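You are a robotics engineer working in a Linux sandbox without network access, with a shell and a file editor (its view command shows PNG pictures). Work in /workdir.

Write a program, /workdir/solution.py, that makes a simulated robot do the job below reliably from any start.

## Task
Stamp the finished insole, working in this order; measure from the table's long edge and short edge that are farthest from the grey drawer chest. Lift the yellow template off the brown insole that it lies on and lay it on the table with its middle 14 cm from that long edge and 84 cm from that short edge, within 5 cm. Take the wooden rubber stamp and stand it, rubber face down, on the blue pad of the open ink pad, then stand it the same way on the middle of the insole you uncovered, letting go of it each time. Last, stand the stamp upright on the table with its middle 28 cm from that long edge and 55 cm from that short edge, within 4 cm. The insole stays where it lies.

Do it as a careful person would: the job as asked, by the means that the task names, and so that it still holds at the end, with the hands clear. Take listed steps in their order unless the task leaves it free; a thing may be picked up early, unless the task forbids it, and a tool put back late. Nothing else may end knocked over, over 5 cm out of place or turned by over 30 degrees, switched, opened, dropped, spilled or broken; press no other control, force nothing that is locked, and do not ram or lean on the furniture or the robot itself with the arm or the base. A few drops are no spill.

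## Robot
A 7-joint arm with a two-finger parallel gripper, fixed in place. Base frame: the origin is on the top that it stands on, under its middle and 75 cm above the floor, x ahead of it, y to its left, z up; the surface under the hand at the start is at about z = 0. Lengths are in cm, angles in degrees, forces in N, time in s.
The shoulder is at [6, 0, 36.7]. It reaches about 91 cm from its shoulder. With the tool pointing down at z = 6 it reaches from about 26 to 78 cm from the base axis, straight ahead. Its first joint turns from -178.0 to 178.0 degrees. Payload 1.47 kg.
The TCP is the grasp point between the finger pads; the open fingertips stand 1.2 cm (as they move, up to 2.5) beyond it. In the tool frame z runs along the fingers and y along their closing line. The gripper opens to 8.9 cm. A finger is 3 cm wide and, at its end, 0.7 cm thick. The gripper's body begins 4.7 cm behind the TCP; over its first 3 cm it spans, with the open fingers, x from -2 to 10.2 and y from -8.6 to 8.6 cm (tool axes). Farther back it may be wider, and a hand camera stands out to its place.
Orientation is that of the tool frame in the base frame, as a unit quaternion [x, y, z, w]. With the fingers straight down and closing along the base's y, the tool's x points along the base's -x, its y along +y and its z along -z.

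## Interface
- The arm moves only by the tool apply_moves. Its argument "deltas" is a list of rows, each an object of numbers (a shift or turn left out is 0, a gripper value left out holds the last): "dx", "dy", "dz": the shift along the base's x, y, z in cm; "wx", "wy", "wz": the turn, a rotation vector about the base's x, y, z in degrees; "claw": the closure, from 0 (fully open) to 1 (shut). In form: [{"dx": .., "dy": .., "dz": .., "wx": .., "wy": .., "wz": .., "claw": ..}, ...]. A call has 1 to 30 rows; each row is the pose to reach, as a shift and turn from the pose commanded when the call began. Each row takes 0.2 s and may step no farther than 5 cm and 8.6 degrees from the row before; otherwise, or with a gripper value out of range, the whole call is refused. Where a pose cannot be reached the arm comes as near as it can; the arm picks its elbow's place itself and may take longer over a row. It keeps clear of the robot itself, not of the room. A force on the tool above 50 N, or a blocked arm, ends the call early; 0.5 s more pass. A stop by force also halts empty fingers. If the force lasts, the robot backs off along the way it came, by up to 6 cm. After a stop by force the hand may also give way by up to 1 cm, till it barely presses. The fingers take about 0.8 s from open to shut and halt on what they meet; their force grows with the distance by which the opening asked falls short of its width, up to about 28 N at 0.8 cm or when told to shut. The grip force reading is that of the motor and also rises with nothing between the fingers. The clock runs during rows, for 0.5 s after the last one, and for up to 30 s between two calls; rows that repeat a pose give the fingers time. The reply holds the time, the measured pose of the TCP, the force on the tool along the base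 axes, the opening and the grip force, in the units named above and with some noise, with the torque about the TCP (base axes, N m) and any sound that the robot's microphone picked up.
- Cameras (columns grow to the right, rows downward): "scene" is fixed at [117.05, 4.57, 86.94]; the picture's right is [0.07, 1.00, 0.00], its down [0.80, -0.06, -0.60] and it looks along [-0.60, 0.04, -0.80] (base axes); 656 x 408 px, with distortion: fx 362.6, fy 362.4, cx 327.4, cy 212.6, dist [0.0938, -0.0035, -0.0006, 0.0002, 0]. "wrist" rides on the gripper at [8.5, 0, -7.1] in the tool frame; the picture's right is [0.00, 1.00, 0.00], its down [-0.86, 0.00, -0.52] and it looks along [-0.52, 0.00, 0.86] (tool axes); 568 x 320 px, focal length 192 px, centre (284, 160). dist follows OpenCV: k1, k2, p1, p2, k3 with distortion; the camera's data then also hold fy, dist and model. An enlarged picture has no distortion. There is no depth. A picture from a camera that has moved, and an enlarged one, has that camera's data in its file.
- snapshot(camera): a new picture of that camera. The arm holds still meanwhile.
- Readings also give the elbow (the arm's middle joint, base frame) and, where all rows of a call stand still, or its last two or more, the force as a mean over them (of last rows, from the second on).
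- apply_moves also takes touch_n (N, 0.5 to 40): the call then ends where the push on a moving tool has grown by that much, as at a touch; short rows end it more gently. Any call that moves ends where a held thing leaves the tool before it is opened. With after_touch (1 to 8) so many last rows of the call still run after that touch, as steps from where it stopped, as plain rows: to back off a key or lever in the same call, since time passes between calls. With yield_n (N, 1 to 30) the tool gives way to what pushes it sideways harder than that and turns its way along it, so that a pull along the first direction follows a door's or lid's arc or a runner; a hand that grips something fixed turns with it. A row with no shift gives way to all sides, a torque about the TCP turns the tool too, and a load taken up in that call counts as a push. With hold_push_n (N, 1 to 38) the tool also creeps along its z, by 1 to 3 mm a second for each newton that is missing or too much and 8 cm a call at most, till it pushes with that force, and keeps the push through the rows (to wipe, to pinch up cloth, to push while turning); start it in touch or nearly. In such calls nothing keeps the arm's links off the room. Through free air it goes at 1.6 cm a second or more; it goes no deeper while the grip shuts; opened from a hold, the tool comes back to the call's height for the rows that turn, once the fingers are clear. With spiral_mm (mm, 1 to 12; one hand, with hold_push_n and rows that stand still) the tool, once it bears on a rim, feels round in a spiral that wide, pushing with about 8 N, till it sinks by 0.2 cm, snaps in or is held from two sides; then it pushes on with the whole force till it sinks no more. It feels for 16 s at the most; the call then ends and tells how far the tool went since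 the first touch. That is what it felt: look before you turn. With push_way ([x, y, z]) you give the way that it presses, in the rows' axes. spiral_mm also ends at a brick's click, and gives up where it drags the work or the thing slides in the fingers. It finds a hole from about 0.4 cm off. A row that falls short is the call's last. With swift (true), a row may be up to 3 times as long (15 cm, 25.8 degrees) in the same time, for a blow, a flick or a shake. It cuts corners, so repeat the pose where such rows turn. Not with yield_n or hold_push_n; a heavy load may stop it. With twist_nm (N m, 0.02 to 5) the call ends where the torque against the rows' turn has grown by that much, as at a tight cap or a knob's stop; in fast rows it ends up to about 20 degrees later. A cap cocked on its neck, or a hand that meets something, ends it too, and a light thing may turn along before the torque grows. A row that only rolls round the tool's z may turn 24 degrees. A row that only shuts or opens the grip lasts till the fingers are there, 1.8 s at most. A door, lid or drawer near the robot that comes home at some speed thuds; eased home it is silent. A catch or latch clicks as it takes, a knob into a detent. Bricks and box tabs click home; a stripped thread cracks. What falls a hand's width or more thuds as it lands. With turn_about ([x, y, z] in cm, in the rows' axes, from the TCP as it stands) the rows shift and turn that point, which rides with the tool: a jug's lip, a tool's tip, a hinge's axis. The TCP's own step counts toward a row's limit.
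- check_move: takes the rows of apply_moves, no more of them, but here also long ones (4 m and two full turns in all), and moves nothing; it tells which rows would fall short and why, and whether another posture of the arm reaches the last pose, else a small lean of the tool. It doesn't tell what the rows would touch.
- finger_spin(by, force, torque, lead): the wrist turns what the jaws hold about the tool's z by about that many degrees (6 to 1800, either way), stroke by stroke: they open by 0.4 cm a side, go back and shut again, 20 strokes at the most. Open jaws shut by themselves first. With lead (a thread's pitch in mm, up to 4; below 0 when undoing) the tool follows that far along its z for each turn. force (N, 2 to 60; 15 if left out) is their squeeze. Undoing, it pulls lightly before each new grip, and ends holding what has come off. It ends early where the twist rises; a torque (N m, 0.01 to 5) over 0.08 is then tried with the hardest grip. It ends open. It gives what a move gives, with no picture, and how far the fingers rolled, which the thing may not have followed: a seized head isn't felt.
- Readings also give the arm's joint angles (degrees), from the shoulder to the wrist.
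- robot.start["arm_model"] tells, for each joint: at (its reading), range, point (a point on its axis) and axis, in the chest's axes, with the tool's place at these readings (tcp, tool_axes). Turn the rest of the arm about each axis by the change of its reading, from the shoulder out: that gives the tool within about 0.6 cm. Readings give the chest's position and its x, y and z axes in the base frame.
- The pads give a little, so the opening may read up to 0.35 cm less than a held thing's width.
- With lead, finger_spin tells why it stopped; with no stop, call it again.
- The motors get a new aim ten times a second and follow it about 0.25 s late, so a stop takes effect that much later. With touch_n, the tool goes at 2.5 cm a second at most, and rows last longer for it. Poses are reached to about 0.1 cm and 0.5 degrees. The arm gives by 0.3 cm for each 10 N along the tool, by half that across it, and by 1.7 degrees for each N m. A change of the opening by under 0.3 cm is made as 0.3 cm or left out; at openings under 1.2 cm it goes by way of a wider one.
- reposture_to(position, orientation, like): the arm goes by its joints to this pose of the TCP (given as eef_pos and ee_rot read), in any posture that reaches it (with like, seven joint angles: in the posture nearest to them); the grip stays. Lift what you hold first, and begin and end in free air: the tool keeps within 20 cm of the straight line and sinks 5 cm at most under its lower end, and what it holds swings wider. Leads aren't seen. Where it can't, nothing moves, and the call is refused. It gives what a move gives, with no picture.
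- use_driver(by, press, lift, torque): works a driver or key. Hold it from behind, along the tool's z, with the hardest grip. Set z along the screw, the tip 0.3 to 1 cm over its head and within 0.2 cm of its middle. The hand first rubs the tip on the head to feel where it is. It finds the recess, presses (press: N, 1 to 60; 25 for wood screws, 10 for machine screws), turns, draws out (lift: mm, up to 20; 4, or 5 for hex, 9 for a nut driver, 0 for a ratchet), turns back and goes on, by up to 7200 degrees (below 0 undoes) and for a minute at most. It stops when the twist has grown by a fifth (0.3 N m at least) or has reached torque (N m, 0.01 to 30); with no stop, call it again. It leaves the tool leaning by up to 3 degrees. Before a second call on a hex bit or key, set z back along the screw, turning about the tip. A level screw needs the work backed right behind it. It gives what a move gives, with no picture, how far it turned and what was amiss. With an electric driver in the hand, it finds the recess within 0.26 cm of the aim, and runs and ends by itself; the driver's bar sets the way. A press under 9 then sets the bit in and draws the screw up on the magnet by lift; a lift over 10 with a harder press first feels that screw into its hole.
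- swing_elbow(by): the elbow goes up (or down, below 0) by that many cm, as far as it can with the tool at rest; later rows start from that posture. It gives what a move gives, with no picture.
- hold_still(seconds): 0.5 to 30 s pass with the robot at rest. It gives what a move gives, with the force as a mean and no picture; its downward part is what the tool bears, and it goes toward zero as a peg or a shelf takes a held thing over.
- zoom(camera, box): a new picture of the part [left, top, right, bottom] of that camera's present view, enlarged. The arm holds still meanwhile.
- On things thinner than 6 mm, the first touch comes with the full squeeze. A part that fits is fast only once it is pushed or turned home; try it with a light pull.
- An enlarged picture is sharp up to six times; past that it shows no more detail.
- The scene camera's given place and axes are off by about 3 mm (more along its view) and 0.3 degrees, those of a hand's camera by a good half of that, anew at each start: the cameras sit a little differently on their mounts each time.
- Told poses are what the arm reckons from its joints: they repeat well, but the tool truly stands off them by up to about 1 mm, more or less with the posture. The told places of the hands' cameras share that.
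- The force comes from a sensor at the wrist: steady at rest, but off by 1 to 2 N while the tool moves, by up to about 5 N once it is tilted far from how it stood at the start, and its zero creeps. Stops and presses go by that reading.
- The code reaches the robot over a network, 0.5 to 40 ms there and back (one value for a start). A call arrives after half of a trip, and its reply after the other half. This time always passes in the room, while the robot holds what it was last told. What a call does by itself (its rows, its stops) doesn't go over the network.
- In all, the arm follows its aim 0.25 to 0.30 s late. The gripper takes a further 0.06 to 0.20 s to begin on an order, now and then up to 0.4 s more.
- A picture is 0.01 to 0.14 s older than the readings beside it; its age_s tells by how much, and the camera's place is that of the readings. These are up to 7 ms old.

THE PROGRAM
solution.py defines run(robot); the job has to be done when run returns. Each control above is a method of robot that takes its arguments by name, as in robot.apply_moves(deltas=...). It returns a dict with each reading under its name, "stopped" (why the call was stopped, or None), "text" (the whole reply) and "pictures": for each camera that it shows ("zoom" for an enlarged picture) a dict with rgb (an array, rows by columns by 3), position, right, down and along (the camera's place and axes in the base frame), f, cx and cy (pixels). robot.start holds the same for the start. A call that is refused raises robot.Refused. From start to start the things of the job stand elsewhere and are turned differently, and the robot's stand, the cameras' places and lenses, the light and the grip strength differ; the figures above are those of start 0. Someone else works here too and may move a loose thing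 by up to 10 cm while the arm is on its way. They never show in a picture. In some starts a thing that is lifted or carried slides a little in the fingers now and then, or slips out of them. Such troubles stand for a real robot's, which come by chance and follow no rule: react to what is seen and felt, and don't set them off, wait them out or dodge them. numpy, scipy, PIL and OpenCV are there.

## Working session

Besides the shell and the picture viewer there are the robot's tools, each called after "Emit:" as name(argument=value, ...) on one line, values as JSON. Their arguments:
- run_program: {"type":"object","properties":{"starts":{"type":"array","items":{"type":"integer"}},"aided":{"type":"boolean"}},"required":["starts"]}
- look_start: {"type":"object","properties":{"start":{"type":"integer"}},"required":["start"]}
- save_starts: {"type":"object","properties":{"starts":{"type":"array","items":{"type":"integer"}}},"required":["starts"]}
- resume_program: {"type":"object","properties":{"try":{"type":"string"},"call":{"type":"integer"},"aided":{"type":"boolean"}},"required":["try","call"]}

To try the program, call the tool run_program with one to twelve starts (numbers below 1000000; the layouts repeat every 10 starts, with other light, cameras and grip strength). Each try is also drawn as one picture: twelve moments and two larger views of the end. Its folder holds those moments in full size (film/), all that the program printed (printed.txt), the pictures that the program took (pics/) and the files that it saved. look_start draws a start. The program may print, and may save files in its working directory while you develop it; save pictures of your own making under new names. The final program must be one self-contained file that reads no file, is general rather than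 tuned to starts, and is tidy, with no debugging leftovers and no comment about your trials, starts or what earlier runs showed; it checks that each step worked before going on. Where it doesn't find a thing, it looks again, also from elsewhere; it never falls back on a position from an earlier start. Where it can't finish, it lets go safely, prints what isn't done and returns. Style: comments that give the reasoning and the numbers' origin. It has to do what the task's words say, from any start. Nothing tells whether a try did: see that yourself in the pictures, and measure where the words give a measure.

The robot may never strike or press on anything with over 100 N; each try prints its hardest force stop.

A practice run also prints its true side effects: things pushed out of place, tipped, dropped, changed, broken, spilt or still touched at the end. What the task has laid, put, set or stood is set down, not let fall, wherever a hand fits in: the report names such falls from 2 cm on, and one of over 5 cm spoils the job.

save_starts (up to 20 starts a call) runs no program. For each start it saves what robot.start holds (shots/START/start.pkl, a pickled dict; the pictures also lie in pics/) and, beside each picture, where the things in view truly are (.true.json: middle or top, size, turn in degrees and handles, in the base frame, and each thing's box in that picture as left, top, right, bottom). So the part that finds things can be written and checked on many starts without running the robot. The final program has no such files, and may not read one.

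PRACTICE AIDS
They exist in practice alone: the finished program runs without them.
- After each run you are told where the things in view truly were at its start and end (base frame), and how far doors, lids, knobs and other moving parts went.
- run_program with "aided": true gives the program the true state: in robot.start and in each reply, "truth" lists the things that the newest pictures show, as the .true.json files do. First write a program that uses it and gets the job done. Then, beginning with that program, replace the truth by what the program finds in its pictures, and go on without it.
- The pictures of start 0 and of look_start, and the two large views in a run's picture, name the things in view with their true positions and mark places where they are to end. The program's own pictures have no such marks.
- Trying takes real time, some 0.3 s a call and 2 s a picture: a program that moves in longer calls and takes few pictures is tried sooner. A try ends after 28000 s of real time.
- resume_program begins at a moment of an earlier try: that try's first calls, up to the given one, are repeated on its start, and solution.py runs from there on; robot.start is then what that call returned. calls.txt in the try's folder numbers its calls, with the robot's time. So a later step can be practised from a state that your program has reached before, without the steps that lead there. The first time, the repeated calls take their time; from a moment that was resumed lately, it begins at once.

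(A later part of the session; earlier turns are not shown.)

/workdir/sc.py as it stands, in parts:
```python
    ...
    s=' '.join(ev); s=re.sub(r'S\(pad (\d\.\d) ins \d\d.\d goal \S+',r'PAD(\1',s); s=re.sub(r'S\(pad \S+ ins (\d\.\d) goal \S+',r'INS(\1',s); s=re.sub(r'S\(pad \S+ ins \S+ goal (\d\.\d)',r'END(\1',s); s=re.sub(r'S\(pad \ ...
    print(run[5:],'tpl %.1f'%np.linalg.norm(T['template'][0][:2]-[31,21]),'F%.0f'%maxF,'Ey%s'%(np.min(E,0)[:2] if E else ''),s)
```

```bash
cd /workdir && python3 sc.py runs/015_*; for r in runs/015_*; do echo $r $(grep ^MATCH $r/log.txt | sed "s/MATCH ('//; s/', / /; s/)//; s/template/t/; s/stamp/s/" | tr '\n' ','); done
```

```text
015_start25 tpl 2.2 F10 Ey[-2 -8] template slid in #37 stopped in row 1: the held thing left the tool; the commande template slid in PAD(0.4 z5.3 t0) #121 pad_top moved 2.1 #123 pad_top moved 4.2 #123 t insole moved 2.8 #125 pad_top moved 4.0 #125 t insole moved 2.8 insole was moved. #129 pad_top moved 3.1 #129 t insole moved 1.4 insole was moved. #133 pad_top moved 3.7 #133 t insole moved 1.9 insole was moved. #137 pad_top moved 3.1 #137 t insole moved 1.9 insole was moved. #141 pad_top moved 2.6 #141 t insole moved 1.7 stamp slid in the stamp slid in the INS(0.5 z4.6 t3) END(0.7 z3.9 t0)
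015_start26 tpl 0.9 F4 Ey[ -2 -16] #69 stopped in row 3: the held thing left the tool; the commande stamp slipped out PAD(0.2 z5.3 t0) INS(0.6 z4.6 t4) END(0.7 z3.9 t0)
015_start28 tpl 0.9 F5 Ey[ -2 -16] template slid in #31 stopped in row 9: the held thing left the tool; the commande #53 stopped in row 4: the held thing left the tool; the commande template slipped #75 stopped in row 3: the held thing left the tool; the commande template slipped #102 template fell 3.3 template slid in #104 stopped in row 1: the held thing left the tool; the commande stamp slid in the PAD(0.3 z5.3 t0) INS(0.2 z4.7 t4) END(0.7 z3.9 t0)
015_start29 tpl 1.1 F3 Ey[ -3 -12] PAD(0.1 z5.3 t0) INS(0.4 z4.6 t4) END(0.9 z3.9 t0)
015_start30 tpl 0.8 F4 Ey[ -2 -16] #103 stamp tilt 16 stamp slipped out stamp slid in the PAD(0.4 z5.3 t0) INS(0.4 z4.6 t4) END(0.5 z3.9 t0)
015_start31 tpl 0.5 F2 Ey[ -2 -13] #29 stopped in row 3: the held thing left the tool; the commande template slipped template slid in PAD(0.3 z5.3 t0) INS(0.1 z4.6 t4) END(0.6 z3.9 t0)
015_start32 tpl 0.8 F3 Ey[-2 -6] PAD(0.1 z5.3 t0) INS(0.6 z4.6 t4) END(0.7 z3.9 t0)
015_start33 tpl 0.9 F4 Ey[-3 -8] PAD(0.2 z5.3 t0) INS(0.6 z4.6 t4) END(0.9 z3.9 t0)
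runs/015_start25 t 0.88,t 0.89,s 0.86,ink pad 0.13,ink pad 0.13,ink pad 0.29,ink pad 0.29,ink pad 0.06,ink pad 0.06,ink pad 0.06,ink pad 0.06,s 0.81,insole 0.67,insole 0.49,insole 0.52,insole 0.45,insole 0.44,s 0.85,s 0.92,s 0.88,t 0.77,s 0.6,
runs/015_start26 t 0.88,s 0.9,s 0.89,ink pad 0.32,ink pad 0.32,s 0.8,s 0.89,t 0.88,s 0.56,
runs/015_start28 t 0.89,t 0.96,t 0.92,t 0.96,s 0.76,s 0.68,s 0.88,s 0.93,t 0.94,s 0.76,
runs/015_start29 t 0.89,s 0.71,ink pad 0.14,ink pad 0.14,s 0.87,s 0.9,t 0.92,s 0.62,
runs/015_start30 t 0.89,s 0.78,ink pad 0.0,ink pad 0.0,ink pad 0.04,ink pad 0.04,ink pad 0.06,ink pad 0.06,s 0.67,s 0.77,s 0.78,s 0.84,s 0.86,t 0.86,s 0.57,
runs/015_start31 t 0.93,t 0.95,t 0.94,s 0.89,ink pad 0.46,ink pad 0.46,s 0.86,s 0.95,t 0.95,s 0.82,
runs/015_start32 t 0.92,s 0.75,ink pad 0.42,ink pad 0.42,s 0.84,s 0.92,t 0.93,s 0.65,
runs/015_start33 t 0.9,s 0.83,ink pad 0.72,s 0.87,s 0.91,t 0.9,s 0.63,
```

```bash
cd /workdir && ls && ls runs | tail -20 && wc -l src/*.py && cat src/c_job.py
```

```text
aided.py
cam.py
cl.sh
clean.py
dv.py
exp1.py
kin.py
lg.sh
mk.sh
mont.py
mv.py
pics
pk.py
runs
sc.py
shots
sm.sh
solution.py
src
start0
t_cal.py
t_cal2.py
t_cal3.py
t_col.py
t_f.py
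t_fit.py
t_fit2.py
t_h2.py
t_map.py
t_prof.py
t_roll.py
t_s2.py
t_s3.py
t_sc.py
t_slide.py
t_srch.py
t_top.py
t_tpl.py
t_w.py
t_w2.py
t_wb.py
t_wood.py
v0.py
view
011_start22
011_start23
011_start24
011_start25
011_start26
011_start27
011_start28
011_start29
012_start24
012_start27
013_start21
014_start21
015_start25
015_start26
015_start28
015_start29
015_start30
015_start31
015_start32
015_start33
  422 src/a_vis.py
  111 src/b_map.py
  511 src/c_job.py
    1 src/cases.py
   52 src/dev.py
   17 src/dev_top.py
 1114 total


# ---------------------------------------------------------------- the arm

def tool(position, yaw, lean=0.0):
    """A hand pose with level jaws.  The camera looks toward `yaw`; `lean` tips the fingers that way."""
    return frame(position, yaw, 180 - lean)


def wrist_turn(pose):
    """The hand's yaw against the arm's own direction: 180 is the middle of the last joint's range."""
    return (heading(pose[:, 1]) - 90 - heading(pose[:3, 3] - SHOULDER)) % 360


def hand_yaw(pose):
    """The hand's yaw, counted so that turning from one to another never meets the wrist's stop."""
    return heading(pose[:3, 3] - SHOULDER) + wrist_turn(pose)


def between(a, b, pace, turn):
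    """Hand poses on the way from a to b, at most `pace` cm and `turn` degrees apart; b is the last."""
    yaw_a, yaw_b = hand_yaw(a), hand_yaw(b)
    rest = frame(yaw=-yaw_a) @ a
    lean = turn_between(rest, frame(yaw=-yaw_b) @ b)
    shift = b[:3, 3] - a[:3, 3]
    count = int(max(np.linalg.norm(shift) / pace, (abs(yaw_b - yaw_a) + np.linalg.norm(lean)) / turn)) + 1
    poses = []
    for share in np.arange(1, count + 1) / count:
        pose = frame(a[:3, 3] + share * shift, yaw_a + share * (yaw_b - yaw_a))
        pose[:3, :3] = pose[:3, :3] @ Rotation.from_rotvec(share * lean, degrees=True).as_matrix() @ rest[:3, :3]
        poses.append(pose)
    return poses


def strain(pose):
    """A cost for hand poses near the end of the arm's reach or of its last joint's range."""
    # From the arm's model: joint 6 is 7.6 cm off the tool's axis, and upper arm and forearm
    # stretch to 65 cm.
    wrist = placed(pose, WRIST) - SHOULDER
    along = wrist @ pose[:3, 2]
    stretch = np.hypot(along, np.linalg.norm(wrist - along * pose[:3, 2]) - 7.6)
    return (2 * max(stretch - 62, 0) + 0.2 * max(abs(wrist_turn(pose) - 180) - 140, 0)
            + 0.02 * (180 - tilt(pose)))


def hand_points(opening):
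    """Points on the outside of the hand, in the tool frame: fingertips, knuckles, camera, wrist."""
    half = opening / 2
    return np.vstack([box([-1.5, 1.5], [-half - 0.7, half + 0.7], [finger_reach(opening)]),
                      box([-2, 2], [-half - 4.2, half + 4.2], [-4.7]),
                      box([5, 10.2], [-3, 0, 3], [-4.7]),
                      box([-5, 0, 5], [-5, 0, 5], [-12, -18]),
                      box([-11, 0, 11], [-11, 0, 11], WRIST[2:])])


def backed(pose, by):
    return shifted(pose, -by * pose[:3, 2])


class Hand:
    """The robot's controls in terms of poses."""

    def __init__(self, robot):
        self.robot = robot
        self.mount_error = np.zeros(6)
        self.read(robot.start)

    def read(self, reply):
        self.pose = frame(reply['eef_pos'])
        self.pose[:3, :3] = Rotation.from_quat(reply['ee_rot']).as_matrix()
        self.opening, self.elbow = reply['grip_width'], np.array(reply['elbow'])
        self.stopped = reply['stopped'] or ''

    def rows(self, poses):
        return [dict(zip(('dx', 'dy', 'dz', 'wx', 'wy', 'wz'),
                         map(float, [*(pose - self.pose)[:3, 3], *turn_between(self.pose, pose)])))
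                for pose in poses]

    def way(self, goals, pace, turn):
        return [pose for a, b in zip([self.pose, *goals], goals) for pose in between(a, b, pace, turn)]

    def move(self, *goals, pace=4.0, turn=7.0, **options):
        """Go through these poses by `pace` cm a row; tells whether the hand got to the last."""
        poses = self.way(goals, pace, turn)
        size = 30 if options else 8                 # a touch needs one call; else the elbow is watched
        for first in range(0, len(poses), size):
            part = poses[first:first + size]
            self.read(self.robot.apply_moves(deltas=self.rows(part), **options))
            if (self.stopped or np.linalg.norm((part[-1] - self.pose)[:3, 3]) > 0.7
                    or np.linalg.norm(turn_between(self.pose, part[-1])) > 4):
                return False
            if not options:
                self.raise_elbow()
        return True

    def raise_elbow(self):
        """Left to itself the elbow wanders out sideways, where it could meet a lamp or a post."""
        sideways = direction(heading(placed(self.pose, WRIST) - SHOULDER) + 90)
        if abs((self.elbow - SHOULDER) @ sideways) > 10:
            self.read(self.robot.swing_elbow(by=20))

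    def overhead(self, goal):
        """The way to a pose over the top of everything."""
        return [shifted(pose, [0, 0, max(TRAVEL_HEIGHT - pose[2, 3], 0)]) for pose in (self.pose, goal)] + [goal]

    def travel(self, goal):
        """Go over the top, anew from a plain posture if need be, and come down feeling for a touch."""
        if not self.move(*self.overhead(goal)[:2]):
            self.home()
            if not self.move(*self.overhead(goal)[:2]):
                return False
        return goal[2, 3] >= TRAVEL_HEIGHT or self.move(goal, pace=1, touch_n=6)

    def can_reach(self, goals):
        try:
            return 'fall short' not in self.robot.check_move(deltas=self.rows(self.way(goals, 100, 60)))['text']
        except self.robot.Refused:                  # too long a way to be checked, or to be worth going
            return False

    def jaws(self, opening):
        """Open to this width; 0 shuts them with full force."""
        self.read(self.robot.apply_moves(deltas=[{'claw': float(np.clip(1 - opening / 8.9, 0, 1))}]))

    def home(self):
        """Rise, and take a plain posture: elbow up, wrist in the middle of its range."""
        self.move(shifted(self.pose, [0, 0, max(34 - self.pose[2, 3], 0)]))
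        goal = tool([45, 10, 38], 100)
        try:
            self.read(self.robot.reposture_to(
                position=goal[:3, 3].tolist(), orientation=Rotation.from_matrix(goal[:3, :3]).as_quat().tolist(),
                like=[13, -12, 0, 122, 0, 68, 93]))
        except self.robot.Refused:
            self.move(goal)

    def look(self):
        picture = self.robot.snapshot(camera='wrist')['pictures']['wrist']
        return View(picture, self.pose, self.opening, self.mount_error)


# ---------------------------------------------------------------- grips

def template_grips(pose):
    """(cost, hand pose) for gripping the template from outside by the two lugs at its heel.

    The plate is too thin to hold by its edges.  The hand takes on the template's tilt, so that one
    finger reaches down to the low lug while the other clears the insole.  The fingertips end 0.2 cm
    over the lugs' feet, and the jaws lie flush with the longer lug, which is 4 degrees askew.  With
    the camera over the plate, a slide is easier to see.
    """
    place = [6.2, 0.25, 0.2 + finger_reach(6.8)]
    return [(0, pose @ tool(place, -4)), (5, pose @ tool(place, 176))]


def stamp_grips(pose):
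    """(cost, hand pose) for gripping the stamp by its knob, which is round: any yaw will do."""
    knob = placed(pose, [0, 0, 6.55])
    if tilt(pose) < 15:
        # Deep in the jaws, so that the knob is still between them if it slides down to the table.
        return [(0, backed(tool(knob, yaw, lean), -0.4))
                for yaw in range(0, 360, 20) for lean in (0, -15, -30, -45)]
    grips = []
    for yaw, lean in itertools.product(heading(pose[:, 2]) + np.array([0, 180]), range(-65, 41, 15)):
        hand = tool(knob, yaw, lean)
        if hand[:3, 2] @ pose[:3, 2] < 0.1:         # not leaning over the block
            # A fallen stamp's knob is taken with the low corners of the fingertips, which then
            # stay 0.2 cm off the table.
            grips.append((0, hand @ frame([-0.6 * np.sign(lean), 0, -1.8])))
    return grips


# A thing's grips, the jaws' opening on the way in, the width that they should find, and the height of
# its underside on the way.  The template clears the insole by 2.7 cm and the stamp clears the pad's
# rim by 0.9 cm; no higher, so that a slip is only a short fall.
Handling = namedtuple('Handling', 'grips opening width height')
HANDLING = {'template': Handling(template_grips, 8.9, 6.9, 3.5), 'stamp': Handling(stamp_grips, 6.2, 2.55, 2.5)}


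# ---------------------------------------------------------------- the job

class Job:
    # (TCP, yaw, lean): from above, with both edges in view; then slanted, for the heights of things.
    SURVEY = [([60, 8, 45], 100, -15), ([48, -4, 34], 160, -25), ([70, 18, 27], 265, 10), ([38, 18, 27], 290, 10)]
    SWEEP = [(50 * direction(angle) + [0, 0, 42], angle + 180, -25) for angle in (45, 20, -5, -30)]

    def __init__(self, robot):
        self.hand = Hand(robot)
        self.clutter = Clutter()
        self.template, self.stamp, self.pad = make_template(), make_stamp(), make_pad()
        self.insole = self.corner = self.uncovered = self.template_goal = None
        self.holding = False

    # ---- looking

    def views_from(self, stations):
        views = []
        for position, yaw, lean in stations:
            self.hand.travel(tool(position, yaw, lean))
            views.append(self.hand.look())
            self.clutter.carve(views[-1])
        return views

    def views_of(self, place, yaw, height=TRAVEL_HEIGHT):
        """Two pictures from either side of a place.  At this lean the camera is 6.4 cm behind the TCP."""
        spots = [place[:2] + (6.4 * direction(yaw) + side * direction(yaw + 90))[:2] for side in (-11, 11)]
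        # Within the arm's reach, and not so near its base that it has to fold up.
        spots = [np.clip(np.linalg.norm(spot), 40, 78) * direction(heading(spot))[:2] for spot in spots]
        spots.sort(key=lambda spot: np.linalg.norm(spot - self.hand.pose[:2, 3]))
        return self.views_from(([*spot, height], yaw, -15) for spot in spots)

    def on_table(self, points):
        return (placed(np.linalg.inv(self.corner), points)[..., :2] < 0).all(-1)

    def in_reach(self, place):
        return self.on_table(place) and 20 < np.linalg.norm(place[:2]) < 97

    def place(self, distances):
        return placed(self.corner, [-distances[0], -distances[1], 0])

    def survey(self):
        self.hand.jaws(8.9)
        self.hand.home()
        views = self.views_from(self.SURVEY)
        self.hand.mount_error = calibrate(views)
        self.corner = find_corner(views)
        if self.corner is None:
            views += self.views_from(self.SWEEP)
            self.corner = find_corner(views)
        if self.corner is None:
            raise GiveUp("the table's edges were not found")
        for thing in (self.template, self.stamp, self.pad):
            thing.pose, match = thing.search(views, self.in_reach)
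            if match < 0.6:
                self.seek(thing)
        self.uncovered = self.template.centre()
        self.template_goal = self.clear_place_for_template()

    def seek(self, thing):
        """Look over the whole table for a thing that is not where it was thought to be."""
        for stations in (self.SWEEP, self.SURVEY):
            pose, match = thing.search(self.views_from(stations), self.in_reach)
            if match > 0.55:
                thing.pose = pose
                return
        raise GiveUp(f'the {thing.name} was not found')

    def update(self, thing, views):
        """Fit a thing where it was, else wherever else these views show it; tells whether they do."""
        pose, match = thing.fit(views, thing.pose)
        if match < 0.8:
            last = thing.centre()
            pose, match = max((pose, match), thing.search(views, lambda place: np.linalg.norm(place - last) < 20),
                              key=lambda fit: fit[1])
        if match > 0.6:
            thing.pose = pose
        return match > 0.6

    def find(self, thing):
        """Measure a thing closely, wherever it is by now; gives the views."""
        for _ in range(4):
            aim = thing.centre()
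            yaw = heading(aim - SHOULDER) + 180
            if thing is self.template:              # from both of its sides, which shows its roll
                yaw += wrap(heading(thing.pose[:, 0]) - yaw, 180)
            views = self.views_of(aim, yaw)
            if not self.update(thing, views):
                self.seek(thing)
            elif np.linalg.norm(thing.centre() - aim) < 6:
                return views
        raise GiveUp(f'the {thing.name} could not be measured')

    def find_insole(self):
        yaw = heading(self.uncovered - SHOULDER) + 180
        for stations in ([(self.uncovered + 6.4 * direction(yaw) + [0, 0, 28], yaw, -15)], self.SWEEP, self.SURVEY):
            for view in self.views_from(stations):
                self.insole = measure_insole(view, self.uncovered)
                if self.insole:
                    self.clutter.exempt(self.insole)
                    return
        raise GiveUp('the uncovered insole was not found')

    # ---- planning

    def room(self, thing):
        """For each cell, how far it is from the table's edge and from everything but this thing."""
        taken = (self.clutter.height > 0) | ~self.on_table(self.clutter.cells[:, :, 0])
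        for other in (self.template, self.stamp, self.insole):
            if other and other is not thing:
                taken |= self.clutter.footprint(other)
        # The pad's open lid lies along one of its long sides.
        local = placed(np.linalg.inv(self.pad.pose), self.clutter.cells[:, :, 0])
        taken |= (abs(local[..., :2]) < [5.5, 10.8]).all(-1)
        # The stamp's last place stays empty until its turn has come.
        taken |= np.linalg.norm(self.clutter.cells[:, :, 0] - self.place(STAMP_PLACE), axis=2) < 3.5
        return ndimage.distance_transform_edt(~taken)

    def clear_place_for_template(self):
        """The task leaves its yaw free: turn it, and shift it by a little, to lie clear of everything."""
        room, yaw = self.room(self.template), heading(self.template.pose[:, 0])
        options = []
        for turn, dx, dy in itertools.product(range(-90, 91, 5), (-1, 0, 1), (-1, 0, 1)):
            pose = frame(self.place(TEMPLATE_PLACE) + [dx, dy, 0], yaw + turn)
            crowding = np.maximum(3 - room[self.clutter.index(placed(pose, self.template.points))], 0)
            options.append((0.1 * (crowding ** 2).sum() + 0.02 * abs(turn) + 0.3 * np.hypot(dx, dy), pose))
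        return min(options, key=lambda option: option[0])[1]

    def righting_goals(self):
        """Poses for a fallen stamp on the roomiest bare table nearby."""
        cells, pose = self.clutter.cells[:, :, 0], self.stamp.pose
        merit = (np.minimum(self.room(self.stamp), 8) - 0.15 * np.linalg.norm(cells - self.stamp.centre(), axis=2)
                 - 0.3 * np.maximum(abs(np.linalg.norm(cells, axis=2) - 58) - 12, 0))
        spot = cells[np.unravel_index(merit.argmax(), merit.shape)]
        # One that lay on its end is turned by a quarter turn only; from there it rocks onto its face.
        fallen = heading(pose[:, 2])
        righted = frame(pitch=-min(tilt(pose), 95)) @ frame(yaw=-fallen) @ pose
        return [self.stamp.resting(frame(yaw=yaw) @ righted, spot, 0) for yaw in range(0, 360, 20)]

    def route(self, thing, start, held, goal):
        """(cost, hand poses) for a load: up, then level in 4 cm steps, bowing out round what is in the way."""
        handling, end = HANDLING[thing.name], goal @ np.linalg.inv(held)
        straight = [shifted(pose, [0, 0, handling.height - thing.lowest(pose @ held)])
                    for pose in (start, *between(start, end, 4.0, 25))]
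        points = np.vstack([hand_points(handling.width), placed(held, thing.points[::4])])
        sideways = direction(heading((end - start)[:3, 3]) + 90)
        options = []
        for bow in (0, -3, 3, -6, 6, -9, 9):
            poses = [shifted(pose, bow * np.sin(angle) * sideways)
                     for pose, angle in zip(straight, np.linspace(0, np.pi, len(straight)))]
            costs = [self.clutter.risk(placed(pose, points)) + strain(pose) for pose in poses]
            options.append((max(costs) + np.mean(costs) + 0.1 * abs(bow), poses))
        return min(options, key=lambda option: option[0])

    def plan(self, thing, goals):
        """The grip and the goal that keep the hand farthest from trouble, as far as the arm can do them."""
        handling = HANDLING[thing.name]
        points = hand_points(handling.opening)
        self.clutter.update(beside=self.stamp if thing is self.template else self.template)

        def unease(pose):
            return strain(pose) + sum(self.clutter.risk(placed(at, points)) for at in (pose, backed(pose, 6)))

        pairs = []
        for cost, grip in handling.grips(thing.pose):
            held = np.linalg.inv(grip) @ thing.pose
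            cost += unease(grip) + 0.002 * abs(wrist_turn(grip) - 180)
            for goal in goals:
                end = goal @ np.linalg.inv(held)
                pairs.append((cost + unease(end) + 0.004 * abs(hand_yaw(end) - hand_yaw(grip)), grip, held, goal))
        plans = []
        for cost, grip, held, goal in sorted(pairs, key=lambda pair: pair[0])[:25]:
            more, poses = self.route(thing, grip, held, goal)
            plans.append((cost + more, grip, goal, [grip, *poses, goal @ np.linalg.inv(held)]))
        for _, grip, goal, poses in sorted(plans, key=lambda plan: plan[0]):
            if self.hand.can_reach(self.hand.overhead(backed(grip, 6)) + poses):
                return grip, goal
        return None, None

    # ---- handling

    def take(self, thing, grip, views):
        """Close in on a thing and grip it; tells whether the jaws hold it as meant."""
        hand, handling = self.hand, HANDLING[thing.name]
        hand.jaws(handling.opening)
        if not hand.travel(backed(grip, 6)):
            return False
        # A last look: someone may have moved it since.  If not, this close view refines its place.
        view = hand.look()
        if thing.match([view], thing.pose) < 0.55:
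            return False
        nudge = thing.centre(thing.fit([*views, view], thing.pose)[0]) - thing.centre()
        grip, thing.pose = shifted(grip, nudge), shifted(thing.pose, nudge)
        hand.move(backed(grip, 5.5), grip, pace=0.5, touch_n=4)
        if np.linalg.norm((grip - hand.pose)[:3, 3]) > 0.6:
            return False
        hand.jaws(0)
        # The jaws have centred it along their closing line.
        line = grip[:3, 1]
        thing.pose = shifted(thing.pose, ((hand.pose - grip)[:3, 3] @ line) * line)
        self.holding = abs(hand.opening - handling.width) < 0.45
        return self.holding

    def carry(self, thing, goal, target):
        """Carry the held thing to the goal, or as far as is safe, and lower it till it touches."""
        hand = self.hand
        held, width = np.linalg.inv(hand.pose) @ thing.pose, hand.opening
        hold, room = Hold(thing, hand.look(), hand.pose), self.room(thing)
        start, slid = thing.centre(), False
        _, poses = self.route(thing, hand.pose, held, goal)
        while poses:
            arrived = hand.move(poses.pop(0), pace=1.2, turn=5)
            thing.pose = hand.pose @ held
            if hand.opening < width - 1.5 or 'left the tool' in hand.stopped:
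                print(f'The {thing.name} slipped out of the fingers.')
                thing.base = 0.0
                return
            if not arrived:
                break
            view = hand.look()
            at_start = np.linalg.norm((thing.centre() - start)[:2]) < 1
            if at_start:
                width = hand.opening                # the jaws settle as the load comes free
            # In a firm hold the outline keeps within 0.3 cm, and the opening within 0.06 cm.
            if not slid and (hold.slide(view) > 0.4 or abs(hand.opening - width) > 0.1):
                print(f'The {thing.name} slid in the fingers.')
                slid = True
                # It may hang as low as the table now, so it goes on higher; but a fall must stay under 5 cm.
                poses = [shifted(pose, [0, 0, 4.5 - thing.lowest(pose @ held)]) for pose in (hand.pose, *poses)]
            if slid and (at_start or room[self.clutter.index(placed(thing.pose, thing.points))].min() > 1):
                break                               # a good place to set it down and grip it anew
            if target and not slid and self.has_moved(target, view):
                print(f'The {target.name} was moved.')
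                yaw = heading(goal[:, 0])
                goal = frame(target.centre(), yaw + wrap(heading(target.pose[:, 0]) - yaw, 180))
                _, poses = self.route(thing, hand.pose, held, goal)
        self.lower(thing.lowest(thing.pose))
        thing.pose = hand.pose @ held
        thing.base = goal[2, 3] if target and not poses else 0.0

    def has_moved(self, target, view):
        """Whether this view shows the target well, and somewhere else; if so, its pose is renewed."""
        last = target.pose
        if target.windows([view], last) and target.match([view], last) < 0.6:
            self.update(target, [view])
        return target.pose is not last

    def lower(self, height):
        """Go down slowly till the load touches; twice, since a moving sensor may feel a false touch."""
        bottom = shifted(self.hand.pose, [0, 0, -height - 1])
        for _ in range(2):
            self.hand.move(bottom, pace=0.3, touch_n=3)

    def let_go(self, opening):
        self.hand.jaws(opening)
        self.holding = False
        self.hand.move(backed(self.hand.pose, 6), pace=2)

    def bring(self, thing, goals, target=None):
        """Put a thing at one of the goals, which are given in the target's frame if there is one.

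        Each round begins with a close look, so the step ends only when the thing is seen standing
        there by itself, and a slip, a miss or someone else's doing just makes for another round.
        """
        for tries_left in range(TRIES, -1, -1):
            views = self.find(thing)
            if target and np.linalg.norm(thing.centre() - target.centre()) < 15 and not self.update(target, views):
                self.find(target)
                views = self.find(thing)
            options = [target.pose @ goal for goal in goals] if target else goals
            # No point of it more than 1.7 cm off: the stamp's face is then within the pad's felt.
            if min(thing.gap(thing.pose, goal) for goal in options) < 1.7:
                return
            if not tries_left:
                break
            fallen = thing is self.stamp and tilt(thing.pose) >= 15
            grip, goal = self.plan(thing, self.righting_goals() if fallen else options)
            if grip is None:
                self.hand.home()
                continue
            if self.take(thing, grip, views):
                self.carry(thing, goal, None if fallen else target)
            self.let_go(HANDLING[thing.name].opening)
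        raise GiveUp(f'the {thing.name} could not be put in its place')

    # ---- the steps of the task

    def lay_template(self):
        self.bring(self.template, [self.template_goal])

    def stand_stamp_on(self, target):
        """Lengthwise, so that the whole face bears on it."""
        self.bring(self.stamp, [frame(yaw=0), frame(yaw=180)], target)

    def stand_stamp_away(self):
        self.bring(self.stamp, [frame(self.place(STAMP_PLACE), yaw) for yaw in range(0, 360, 20)])

    def look_over(self):
        """A last look from high above, and a remedy if someone has moved one of the two things."""
        for _ in range(3):
            views = self.views_from(self.SURVEY[:1])
            if self.template.match(views, self.template.pose) < 0.6:
                self.lay_template()
            elif self.stamp.match(views, self.stamp.pose) < 0.5:
                self.stand_stamp_away()
            else:
                return

    def stop_safely(self):
        if self.holding:
            self.lower(4.5)
            self.let_go(8.9)
        self.hand.move(self.hand.overhead(self.hand.pose)[0])


def run(robot):
    job = Job(robot)
    steps = [
        ('find the table and the things', job.survey),
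        ('lay the template aside', job.lay_template),
        ('find the uncovered insole', job.find_insole),
        ('stand the stamp on the ink pad', lambda: job.stand_stamp_on(job.pad)),
        ('stand the stamp on the insole', lambda: job.stand_stamp_on(job.insole)),
        ('stand the stamp on the table', job.stand_stamp_away),
        ('see that template and stamp are still in their places', job.look_over),
    ]
    try:
        while steps:
            steps[0][1]()
            steps.pop(0)
        print('The insole is stamped, and the template and the stamp are in their places.')
    except (GiveUp, robot.Refused) as reason:
        print(f'Stopped: {reason}.  Not done:', '; '.join(name for name, _ in steps))
        job.stop_safely()
```

```bash
cd /workdir && cat src/a_vis.py
```

```text
"""Stamp the finished insole.

Everything is measured with the wrist camera.  The things of the job are found by
fitting the outline of a small solid model to their colour in the pictures.  They
are carried low and in short steps, and every step is checked by the jaws' opening
and by a picture.  Lengths are in cm, angles in degrees, forces in N.
"""
import itertools
from collections import namedtuple

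import cv2
import numpy as np
from scipy import ndimage, optimize
from scipy.spatial.distance import cdist
from scipy.spatial.transform import Rotation


# The task's two places, as distances from the (short, long) edge.
TEMPLATE_PLACE = (84, 14)
STAMP_PLACE = (55, 28)

SHOULDER = np.array([6, 0, 36.7])
WRIST = [0, 0, -24.7]   # in the tool frame, from the arm's model
INSOLE_TOP = 0.8        # the insole's thickness at its middle
TRAVEL_HEIGHT = 21      # of the empty TCP: well over the stacks of insoles, the tallest things in reach
TRIES = 12              # grips per step of the job


class GiveUp(Exception):
    """The job cannot be finished."""


# ---------------------------------------------------------------- geometry

def frame(position=(0, 0, 0), yaw=0.0, pitch=0.0, roll=0.0):
    """A pose as a 4 x 4 matrix: turned about z, then its own y, then its own x."""
    pose = np.eye(4)
    pose[:3, :3] = Rotation.from_euler('ZYX', [yaw, pitch, roll], degrees=True).as_matrix()
    pose[:3, 3] = position
    return pose


def shifted(pose, by):
    pose = pose.copy()
    pose[:3, 3] += by
    return pose


def placed(pose, points):
    return np.asarray(points) @ pose[:3, :3].T + pose[:3, 3]


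def heading(vector):
    return np.degrees(np.arctan2(vector[1], vector[0]))


def direction(angle):
    return np.array([np.cos(np.radians(angle)), np.sin(np.radians(angle)), 0.0])


def wrap(angle, period=360):
    return (angle + period / 2) % period - period / 2


def tilt(pose):
    return np.degrees(np.arccos(np.clip(pose[2, 2], -1, 1)))


def turn_between(a, b):
    """The rotation vector, in the base frame, that turns pose a into pose b."""
    return Rotation.from_matrix(b[:3, :3] @ a[:3, :3].T).as_rotvec(degrees=True)


def box(xs, ys, zs):
    return np.array(list(itertools.product(xs, ys, zs)), float)


def prism(outline, zs):
    return np.array([(x, y, z) for x, y in outline for z in zs], float)


def ramp(value, middle, half_width):
    """A soft threshold, from -1 below to +1 above."""
    return np.clip((value - middle) / half_width, -1, 1)


# ---------------------------------------------------------------- pictures

def finger_reach(opening):
    """How far the fingertips stand beyond the TCP: they swing on links as they close."""
    return np.interp(opening, [2.6, 4.5, 5.8, 7.1, 8.1, 8.9], [2.53, 2.38, 2.18, 1.87, 1.55, 1.24])


class View:
    """A wrist picture, turned into one map per colour: +1 is that colour, -1 is not, 0 is hidden."""

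    def __init__(self, picture, hand, opening, mount_error):
        self.told = np.array([picture[k] for k in ('position', 'right', 'down', 'along')], float)
        self.correct(mount_error)
        self.focal = picture['f']
        self.centre = np.array([picture['cx'], picture['cy']], float)
        self.size = np.array(picture['rgb'].shape[1::-1])

        # The bare table is grey and fills much of every picture: it gives the white balance.
        rgb = cv2.GaussianBlur(picture['rgb'].astype(np.float32), (0, 0), 0.8) + 2
        self.brightness = np.minimum(rgb.mean(2), 255).astype(np.uint8)
        high, low = rgb.max(2), rgb.min(2)
        grey = rgb[(high - low < 0.22 * high) & (low > 50) & (high < 235)]
        if len(grey) > 2000:
            rgb /= np.median(grey / grey.mean(1, keepdims=True), 0)
        r, g, b = rgb.transpose(2, 0, 1)

        # Two ratios that shade leaves alone.  Typical (yellow, red): table (0, 0), leather
        # (0.165, 0.21), wood (0.27, 0.22), template (0.46, 0.17), floor (0.09, 0.42).  Glare draws
        # a colour straight toward (0, 0).  The thresholds lie half way between neighbours.
        yellow, red = (g - b) / r, (r - g) / r
        lit = np.clip((high - 20) / 16, 0, 1)    # in the dark the ratios are mere grain
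        template = np.minimum(ramp(yellow - red, 0.15, 0.06), ramp(r, 60, 15))
        not_template = -cv2.dilate(template, np.ones((5, 5), np.uint8))
        brown = np.minimum(ramp(red, 0.1, 0.04), not_template)
        yellower = np.maximum(ramp(yellow - 0.8 * red, 0.043, 0.025), ramp(yellow, 0.215, 0.03))
        wood = np.minimum(yellower, brown) * lit
        floor = ramp(red - yellow, 0.17, 0.05) * lit
        blue = np.minimum(ramp((b - r) / b, 0.4, 0.1), ramp(b, 35, 10))
        table = np.minimum(ramp(-np.maximum(abs(red), abs(yellow)), -0.11, 0.04), ramp(g, 50, 10))

        self.clear = 1 - self.cover(self.gripper_pieces(hand, opening)).astype(np.float32)
        self.maps = {name: values * self.clear for name, values in dict(
            template=template, wood=wood, floor=floor, table=table,
            leather=np.minimum(brown, -floor),
            blue=blue * (wood < 0)).items()}     # the stamp may hide a part of the pad

    def correct(self, mount_error):
        """Shift and turn the camera, in its own axes, from where it is told to be."""
        self.eye = self.told[0] + mount_error[:3] @ self.told[1:]
        self.axes = Rotation.from_rotvec(mount_error[3:], degrees=True).as_matrix().T @ self.told[1:]

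    @staticmethod
    def gripper_pieces(hand, opening):
        """The parts of the gripper that stand in the picture, a little oversize."""
        half, tip = opening / 2, finger_reach(opening)
        pieces = [box([-2, 3.7], [-4, 4], [-7, -4.75])]
        for side in (-1, 1):
            pad = box([-1.55, 1.55], [side * (half - 0.1), side * (half + 0.9)], [tip + 0.1, tip - 4.2])
            link = box([-1.4, 1.4], [side * (half + 0.2), side * (half + 1.7)], [tip - 3.6])
            knuckle = box([-1.4, 1.4], [side * (half - 0.3), side * (half + 3.8)], [tip - 8])
            pieces += [pad, np.vstack([link, knuckle])]
        return [placed(hand, piece) for piece in pieces]

    def project(self, points):
        """Picture coordinates (a pixel's middle is at +0.5); what lies behind lands far outside."""
        local = (points - self.eye) @ self.axes.T
        return local[..., :2] / np.maximum(local[..., 2:], 0.5) * self.focal + self.centre

    def on_plane(self, pixels, height):
        """Where the rays through these pixels meet a level plane."""
        pixels = np.asarray(pixels, float)
        rays = (pixels - self.centre) / self.focal @ self.axes[:2] + self.axes[2]
        return self.eye + rays * (height - self.eye[2]) / np.minimum(rays[..., 2:], -0.05)

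    def sample(self, values, points):
        """A map's values where the points appear; 0 outside the picture."""
        col, row = np.moveaxis(self.project(points) - 0.5, -1, 0)
        return ndimage.map_coordinates(values, [row, col], order=1)

    def cover(self, pieces):
        mask = np.zeros(self.size[::-1], np.uint8)
        for piece in pieces:
            fill(mask, self.project(piece), 1)
        return mask


def fill(mask, pixels, value):
    """Paint the convex hull of some picture points, placed to 1/16 pixel."""
    corners = (np.clip(pixels, -5000, 5000) * 16 - 8).astype(np.int32)
    cv2.fillConvexPoly(mask, cv2.convexHull(corners), value, shift=4)


def calibrate(views):
    """The camera's mount error: with it, each scratch on the table lands on one spot from all views."""
    sift, marks, pairs = cv2.SIFT_create(contrastThreshold=0.005), [], []
    for view in views:
        bare = cv2.erode((view.maps['table'] > 0).astype(np.uint8), np.ones((9, 9), np.uint8))
        points, traits = sift.detectAndCompute(view.brightness, bare)
        if points:
            marks.append((view, cv2.KeyPoint_convert(points) + 0.25, traits))    # SIFT counts half pixels
    for (a, in_a, traits_a), (b, in_b, traits_b) in itertools.combinations(marks, 2):
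        # Pair the marks that lie within 3 cm and are each other's best likeness.
        unlike = cdist(traits_a, traits_b) + 1000 * (cdist(a.on_plane(in_a, 0), b.on_plane(in_b, 0)) > 3)
        i, j = np.nonzero((unlike < 250) & (unlike == unlike.min(0)) & (unlike == unlike.min(1)[:, None]))
        pairs.append((a, in_a[i], b, in_b[j]))
    usual = np.array([0.2, 0.2, 0.35, 0.2, 0.2, 0.2])      # the errors that the robot's description gives

    def misfit(error, tolerance):
        for view in views:
            view.correct(error)
        gaps = (np.linalg.norm(a.on_plane(p, 0) - b.on_plane(q, 0), axis=1) for a, p, b, q in pairs)
        return sum(np.log1p((gap / tolerance) ** 2).sum() for gap in gaps) + 0.5 * ((error / usual) ** 2).sum()

    error = np.zeros(6)
    for tolerance in (0.5, 0.25, 0.12):         # false pairs count for less and less
        error = optimize.minimize(misfit, error, args=tolerance).x
    for view in views:
        view.correct(error)
    return error


# ---------------------------------------------------------------- things

# What an outline says of a pixel, as bits: the colour is welcome there (1), and is missed if absent (2).
BLANK, PRINTED, PLAIN = 0, 1, 3


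class Thing:
    """A rigid thing: convex pieces in its own frame, whose origin is the middle of its underside.

    The `solids` have the thing's colour; the `faces`, as (corners, normal, mark), are drawn over
    them when they face the camera.  `rests` lists the (pitch, roll) in which it can lie, `base` is
    the height that it is taken to rest at, and `firmness` tells how much overlap it takes to give
    up a cm of (height, tilt).
    """

    def __init__(self, name, colour, solids, firmness, faces=(), rests=((0, 0),), base=0.0):
        self.name, self.colour, self.firmness, self.rests = name, colour, firmness, rests
        self.base = self.usual_base = base
        self.parts = [(solid, None, PLAIN) for solid in solids] + list(faces)
        self.pieces = [part[0] for part in self.parts]
        self.points = np.vstack(self.pieces)
        self.cuts = np.cumsum([len(piece) for piece in self.pieces])[:-1]
        self.middle = (self.points.min(0) + self.points.max(0)) / 2
        self.radius = np.linalg.norm(self.points - self.middle, axis=1).max()
        self.pose = None

    def centre(self, pose=None):
        return placed(self.pose if pose is None else pose, self.middle)

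    def lowest(self, pose):
        return placed(pose, self.points)[:, 2].min()

    def resting(self, pose, place, height):
        """The pose, shifted so that the middle is over the place and the lowest point at the height."""
        return shifted(pose, [*(place[:2] - self.centre(pose)[:2]), height - self.lowest(pose)])

    def gap(self, a, b):
        """The farthest that any of its points lies apart between two poses."""
        return np.linalg.norm(placed(a, self.points) - placed(b, self.points), axis=1).max()

    def windows(self, views, pose, margin=2.5):
        """The views that show a fair part of the thing at this pose."""
        return [w for w in (Window(self, view, pose, margin) for view in views) if w.seen > 0.3]

    def match(self, views, pose):
        """From 0 to 1.  Of several views two must agree; in the others it may be behind something."""
        matches = sorted((w.match(pose) for w in self.windows(views, pose)), reverse=True)
        best = (matches + [0.0, 0.0])[:min(len(views), 2)]
        return np.prod(best) ** (1 / len(best))

    def fit(self, views, pose):
        """Move the model from this pose till its outline fits in all views; gives (pose, match)."""
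        windows = self.windows(views, pose)
        if not windows:
            return pose, 0.0
        pivot = self.centre(pose)

        def moved(step):
            # Turns are counted by how far they move the rim, so that all six steps are in cm.
            turn = np.eye(4)
            turn[:3, :3] = Rotation.from_rotvec(step[3:] / self.radius).as_matrix()
            trial = shifted(turn @ shifted(pose, -pivot), pivot + step[:3])
            return shifted(trial, [0, 0, self.base + step[2] - self.lowest(trial)])

        def cost(step):
            # An outline tells little of depth and tilt: these stay as guessed unless the views insist.
            doubt = np.hypot([step[2], np.hypot(step[3], step[4])], 0.2) @ self.firmness
            trial = moved(step)
            return doubt + 0.001 * step @ step - np.mean([w.gain(trial) for w in windows])

        step = np.zeros(6)
        for stride in (1.0, -0.5, 0.25):
            simplex = np.vstack([np.zeros(6), stride * np.diag([1, 1, 0.4, 0.6, 0.6, 1])])
            step = optimize.minimize(cost, step, method='Nelder-Mead', options=dict(
                initial_simplex=step + simplex, maxfev=220, xatol=0.02, fatol=1e-3)).x
        match = self.match(views, moved(step))
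        # Heights read up to 1 cm low or 0.3 cm high; within that it rests where it is taken to.
        step[2] = 0 if -1 < step[2] < 0.3 else max(step[2] + 0.3, -self.base)
        return moved(step), match

    def search(self, views, within):
        """Try every way of resting on every patch of the thing's colour; gives (pose, match)."""
        self.base, patches, fits = self.usual_base, [], []
        for view in views:
            count, _, stats, centres = cv2.connectedComponentsWithStats(
                (view.maps[self.colour] > 0).astype(np.uint8))
            for area, pixel in zip(stats[1:count, cv2.CC_STAT_AREA], centres[1:count] + 0.5):
                place = view.on_plane(pixel, self.base + self.middle[2])
                radius = np.sqrt(area / np.pi) * ((place - view.eye) @ view.axes[2]) / view.focal
                if within(place) and 0.2 < radius / self.radius < 1.0:
                    patches.append((view, pixel))
        for rest in self.rests:
            guesses = [guess for patch in patches for guess in self.guesses(views, *patch, *rest)]
            fits += [self.fit(views, pose) for _, pose in sorted(guesses, key=lambda guess: -guess[0])[:4]]
        return max(fits, key=lambda fit: fit[1], default=(None, 0.0))

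    def guesses(self, views, view, pixel, pitch, roll):
        """The two yaws that suit a patch best, as (gain, pose)."""
        place = view.on_plane(pixel, self.base + self.middle[2])
        level = self.resting(frame(), place, self.base)
        own = Window(self, view, level, self.radius)
        windows, tried = self.windows(views, level, self.radius), []
        for yaw in range(0, 360, 15):
            pose = self.resting(frame(yaw=yaw, pitch=pitch, roll=roll), place, self.base)
            height = self.centre(pose)[2]
            pose = shifted(pose, view.on_plane(pixel, height) - view.on_plane(own.centroid(pose), height))
            tried.append((sum(w.gain(pose) for w in windows), pose))
        return sorted(tried, key=lambda guess: -guess[0])[:2]


class Window:
    """The part of a view around a thing, rescaled so that the thing is about 130 pixels long."""

    def __init__(self, thing, view, pose, margin):
        self.thing, self.view = thing, view
        pixels = view.project(placed(pose, thing.points))
        per_cm = view.focal / max((thing.centre(pose) - view.eye) @ view.axes[2], 5)
        self.scale = 65 / (thing.radius * per_cm)
        self.corner = np.maximum(pixels.min(0) - margin * per_cm, -view.size)
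        far = np.minimum(pixels.max(0) + margin * per_cm, 2 * view.size)
        size = np.clip((far - self.corner) * self.scale, 1, 600).astype(int)
        warp = np.c_[np.eye(2) * self.scale, (0.5 - self.corner) * self.scale - 0.5]
        values = cv2.warpAffine(view.maps[thing.colour], warp, tuple(size))
        self.hits, self.misses = np.maximum(values, 0), np.maximum(-values, 0)
        inside = self.draw(pose) > 0
        self.area = max(inside.sum(), 1)
        self.seen = (values[inside] != 0).sum() / self.area

    def draw(self, pose):
        pixels = (self.view.project(placed(pose, self.thing.points)) - self.corner) * self.scale
        mask = np.zeros(self.hits.shape, np.uint8)
        eye = (self.view.eye - pose[:3, 3]) @ pose[:3, :3]
        for (corners, normal, mark), piece in zip(self.thing.parts, np.split(pixels, self.thing.cuts)):
            if normal is None or (eye - corners[0]) @ normal > 0:
                fill(mask, piece, mark)
        return mask

    def centroid(self, pose):
        moments = cv2.moments(self.draw(pose))    # printed faces weigh a third
        return np.array([moments['m10'], moments['m01']]) / max(moments['m00'], 1) / self.scale + self.corner

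    def counts(self, mask):
        """The colour inside the outline, and the lack of it on the plain pieces."""
        return [cv2.sumElems(cv2.copyTo(values, part))[0]
                for values, part in ((self.hits, mask), (self.misses, mask & 2))]

    def gain(self, pose):
        hits, misses = self.counts(self.draw(pose))
        return (hits - misses) / self.area

    def match(self, pose):
        """Overlap over union of model and colour, the colour taken from a band round the model."""
        mask = self.draw(pose)
        hits, misses = self.counts(mask)
        around, _ = self.counts(cv2.dilate(mask, np.ones((25, 25), np.uint8)))
        return hits / max(around + misses, 0.15 * self.area)


class Hold:
    """Watches a held thing.  The camera rides with the hand, so its outline must stay put."""

    def __init__(self, thing, view, hand):
        self.colour, self.first = thing.colour, view
        self.per_cm = view.focal / ((thing.centre() - view.eye) @ view.axes[2])
        outline = view.cover([placed(thing.pose, piece) for piece in thing.pieces])
        self.watched = ndimage.distance_transform_edt(outline == 0) < 1.5 * self.per_cm
        self.jaws = view.cover([placed(hand, box([-1.7, 1.7], [-2, 2], [-2.5, 0.8]))]) > 0

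    def slide(self, view):
        """How far the outline has moved across the line of sight since the grip closed."""
        farthest = 0.0
        for one, other in ((self.first, view), (view, self.first)):
            there = ndimage.binary_opening((one.maps[self.colour] > 0.5) & self.watched, np.ones((5, 5)))
            # Between the jaws shade spoils the thing's colour: only bare table shows that it is gone.
            gone = np.where(self.jaws, other.maps['table'], -other.maps[self.colour])
            depth = ndimage.distance_transform_edt(ndimage.uniform_filter(gone, 3) > 0.3)
            farthest = max(farthest, depth[there].max(initial=0))
        return farthest / self.per_cm


def make_template():
    """A plate with the shape of a foot that stands on four bent lugs; x runs from toe to heel."""
    plate = [
        [(-11.45, 0), (-11, 1.5), (-10, 2.6), (-8, 3.6), (-6, 3.95), (-4, 3.7), (-0.5, 2.3),
         (-0.5, -1.7), (-4, -3.3), (-6, -3.75), (-8, -3.55), (-10, -2.8), (-11, -1.7)],
        [(-0.5, 2.3), (1.5, 1.95), (1.5, -1.4), (-0.5, -1.7)],
        [(1.5, 1.95), (9.5, 2.05), (10.7, 1.5), (11.35, 0.1), (10.8, -1.3), (9.5, -1.85), (1.5, -1.4)]]
    lugs = [                                    # the root at the plate, and the foot
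        ([(-9, 3), (-4.8, 3.5)], [(-9.1, 4.15), (-7, 4.9), (-4.8, 5)]),
        ([(-5.7, -3.3), (-1.6, -2)], [(-5.7, -4.8), (-4.2, -4.65), (-1.6, -3.7)]),
        ([(4.4, 1.9), (6.45, 1.9)], [(4.4, 3.75), (6.45, 3.75)]),
        ([(5.25, -1.5), (7.9, -1.7)], [(5.3, -3.25), (7.9, -3.5)])]
    return Thing('template', 'template',
                 [prism(part, (0.9, 1.15)) for part in plate]
                 + [np.vstack([prism(root, [1.1]), prism(foot, (0, 0.95))]) for root, foot in lugs],
                 firmness=(0.005, 0.0))


def make_stamp():
    """A block with a turned handle; x runs along the block, and one of its long sides bears a label."""
    circle = np.array([direction(a)[:2] for a in range(0, 360, 36)])
    rings = [prism(circle * radius, [z]) for z, radius in
             ((2.0, 0.9), (3.2, 0.6), (4.6, 0.7), (5.9, 1.3), (6.9, 1.4), (7.7, 0.9))]
    handle = [np.vstack(rings[0:2]), np.vstack(rings[1:3]), np.vstack(rings[2:])]
    xs, ys, zs = [-3.05, 3.05], [-1.37, 1.37], [0.35, 2]      # the rubber takes the lowest 0.35 cm
    faces = [(box(xs, ys, [2]), (0, 0, 1), PLAIN), (box(xs, ys, [0]), (0, 0, -1), BLANK)]
    faces += [(box([x], ys, zs), (x, 0, 0), PLAIN) for x in xs]
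    faces += [(box(xs, [y], zs), (0, y, 0), PRINTED) for y in ys]
    # Upright, on a long side, or on one end of the block with the knob on the table.
    return Thing('stamp', 'wood', handle, firmness=(0.015, 0.02), faces=faces, rests=((0, 0), (0, 90), (110, 0)))


def make_pad():
    """The blue felt alone, which lies 1.4 cm above the table in its case."""
    return Thing('ink pad', 'blue', [box([-4.8, 4.8], [-2.9, 2.9], [0])], firmness=(1, 1), base=1.4)
```

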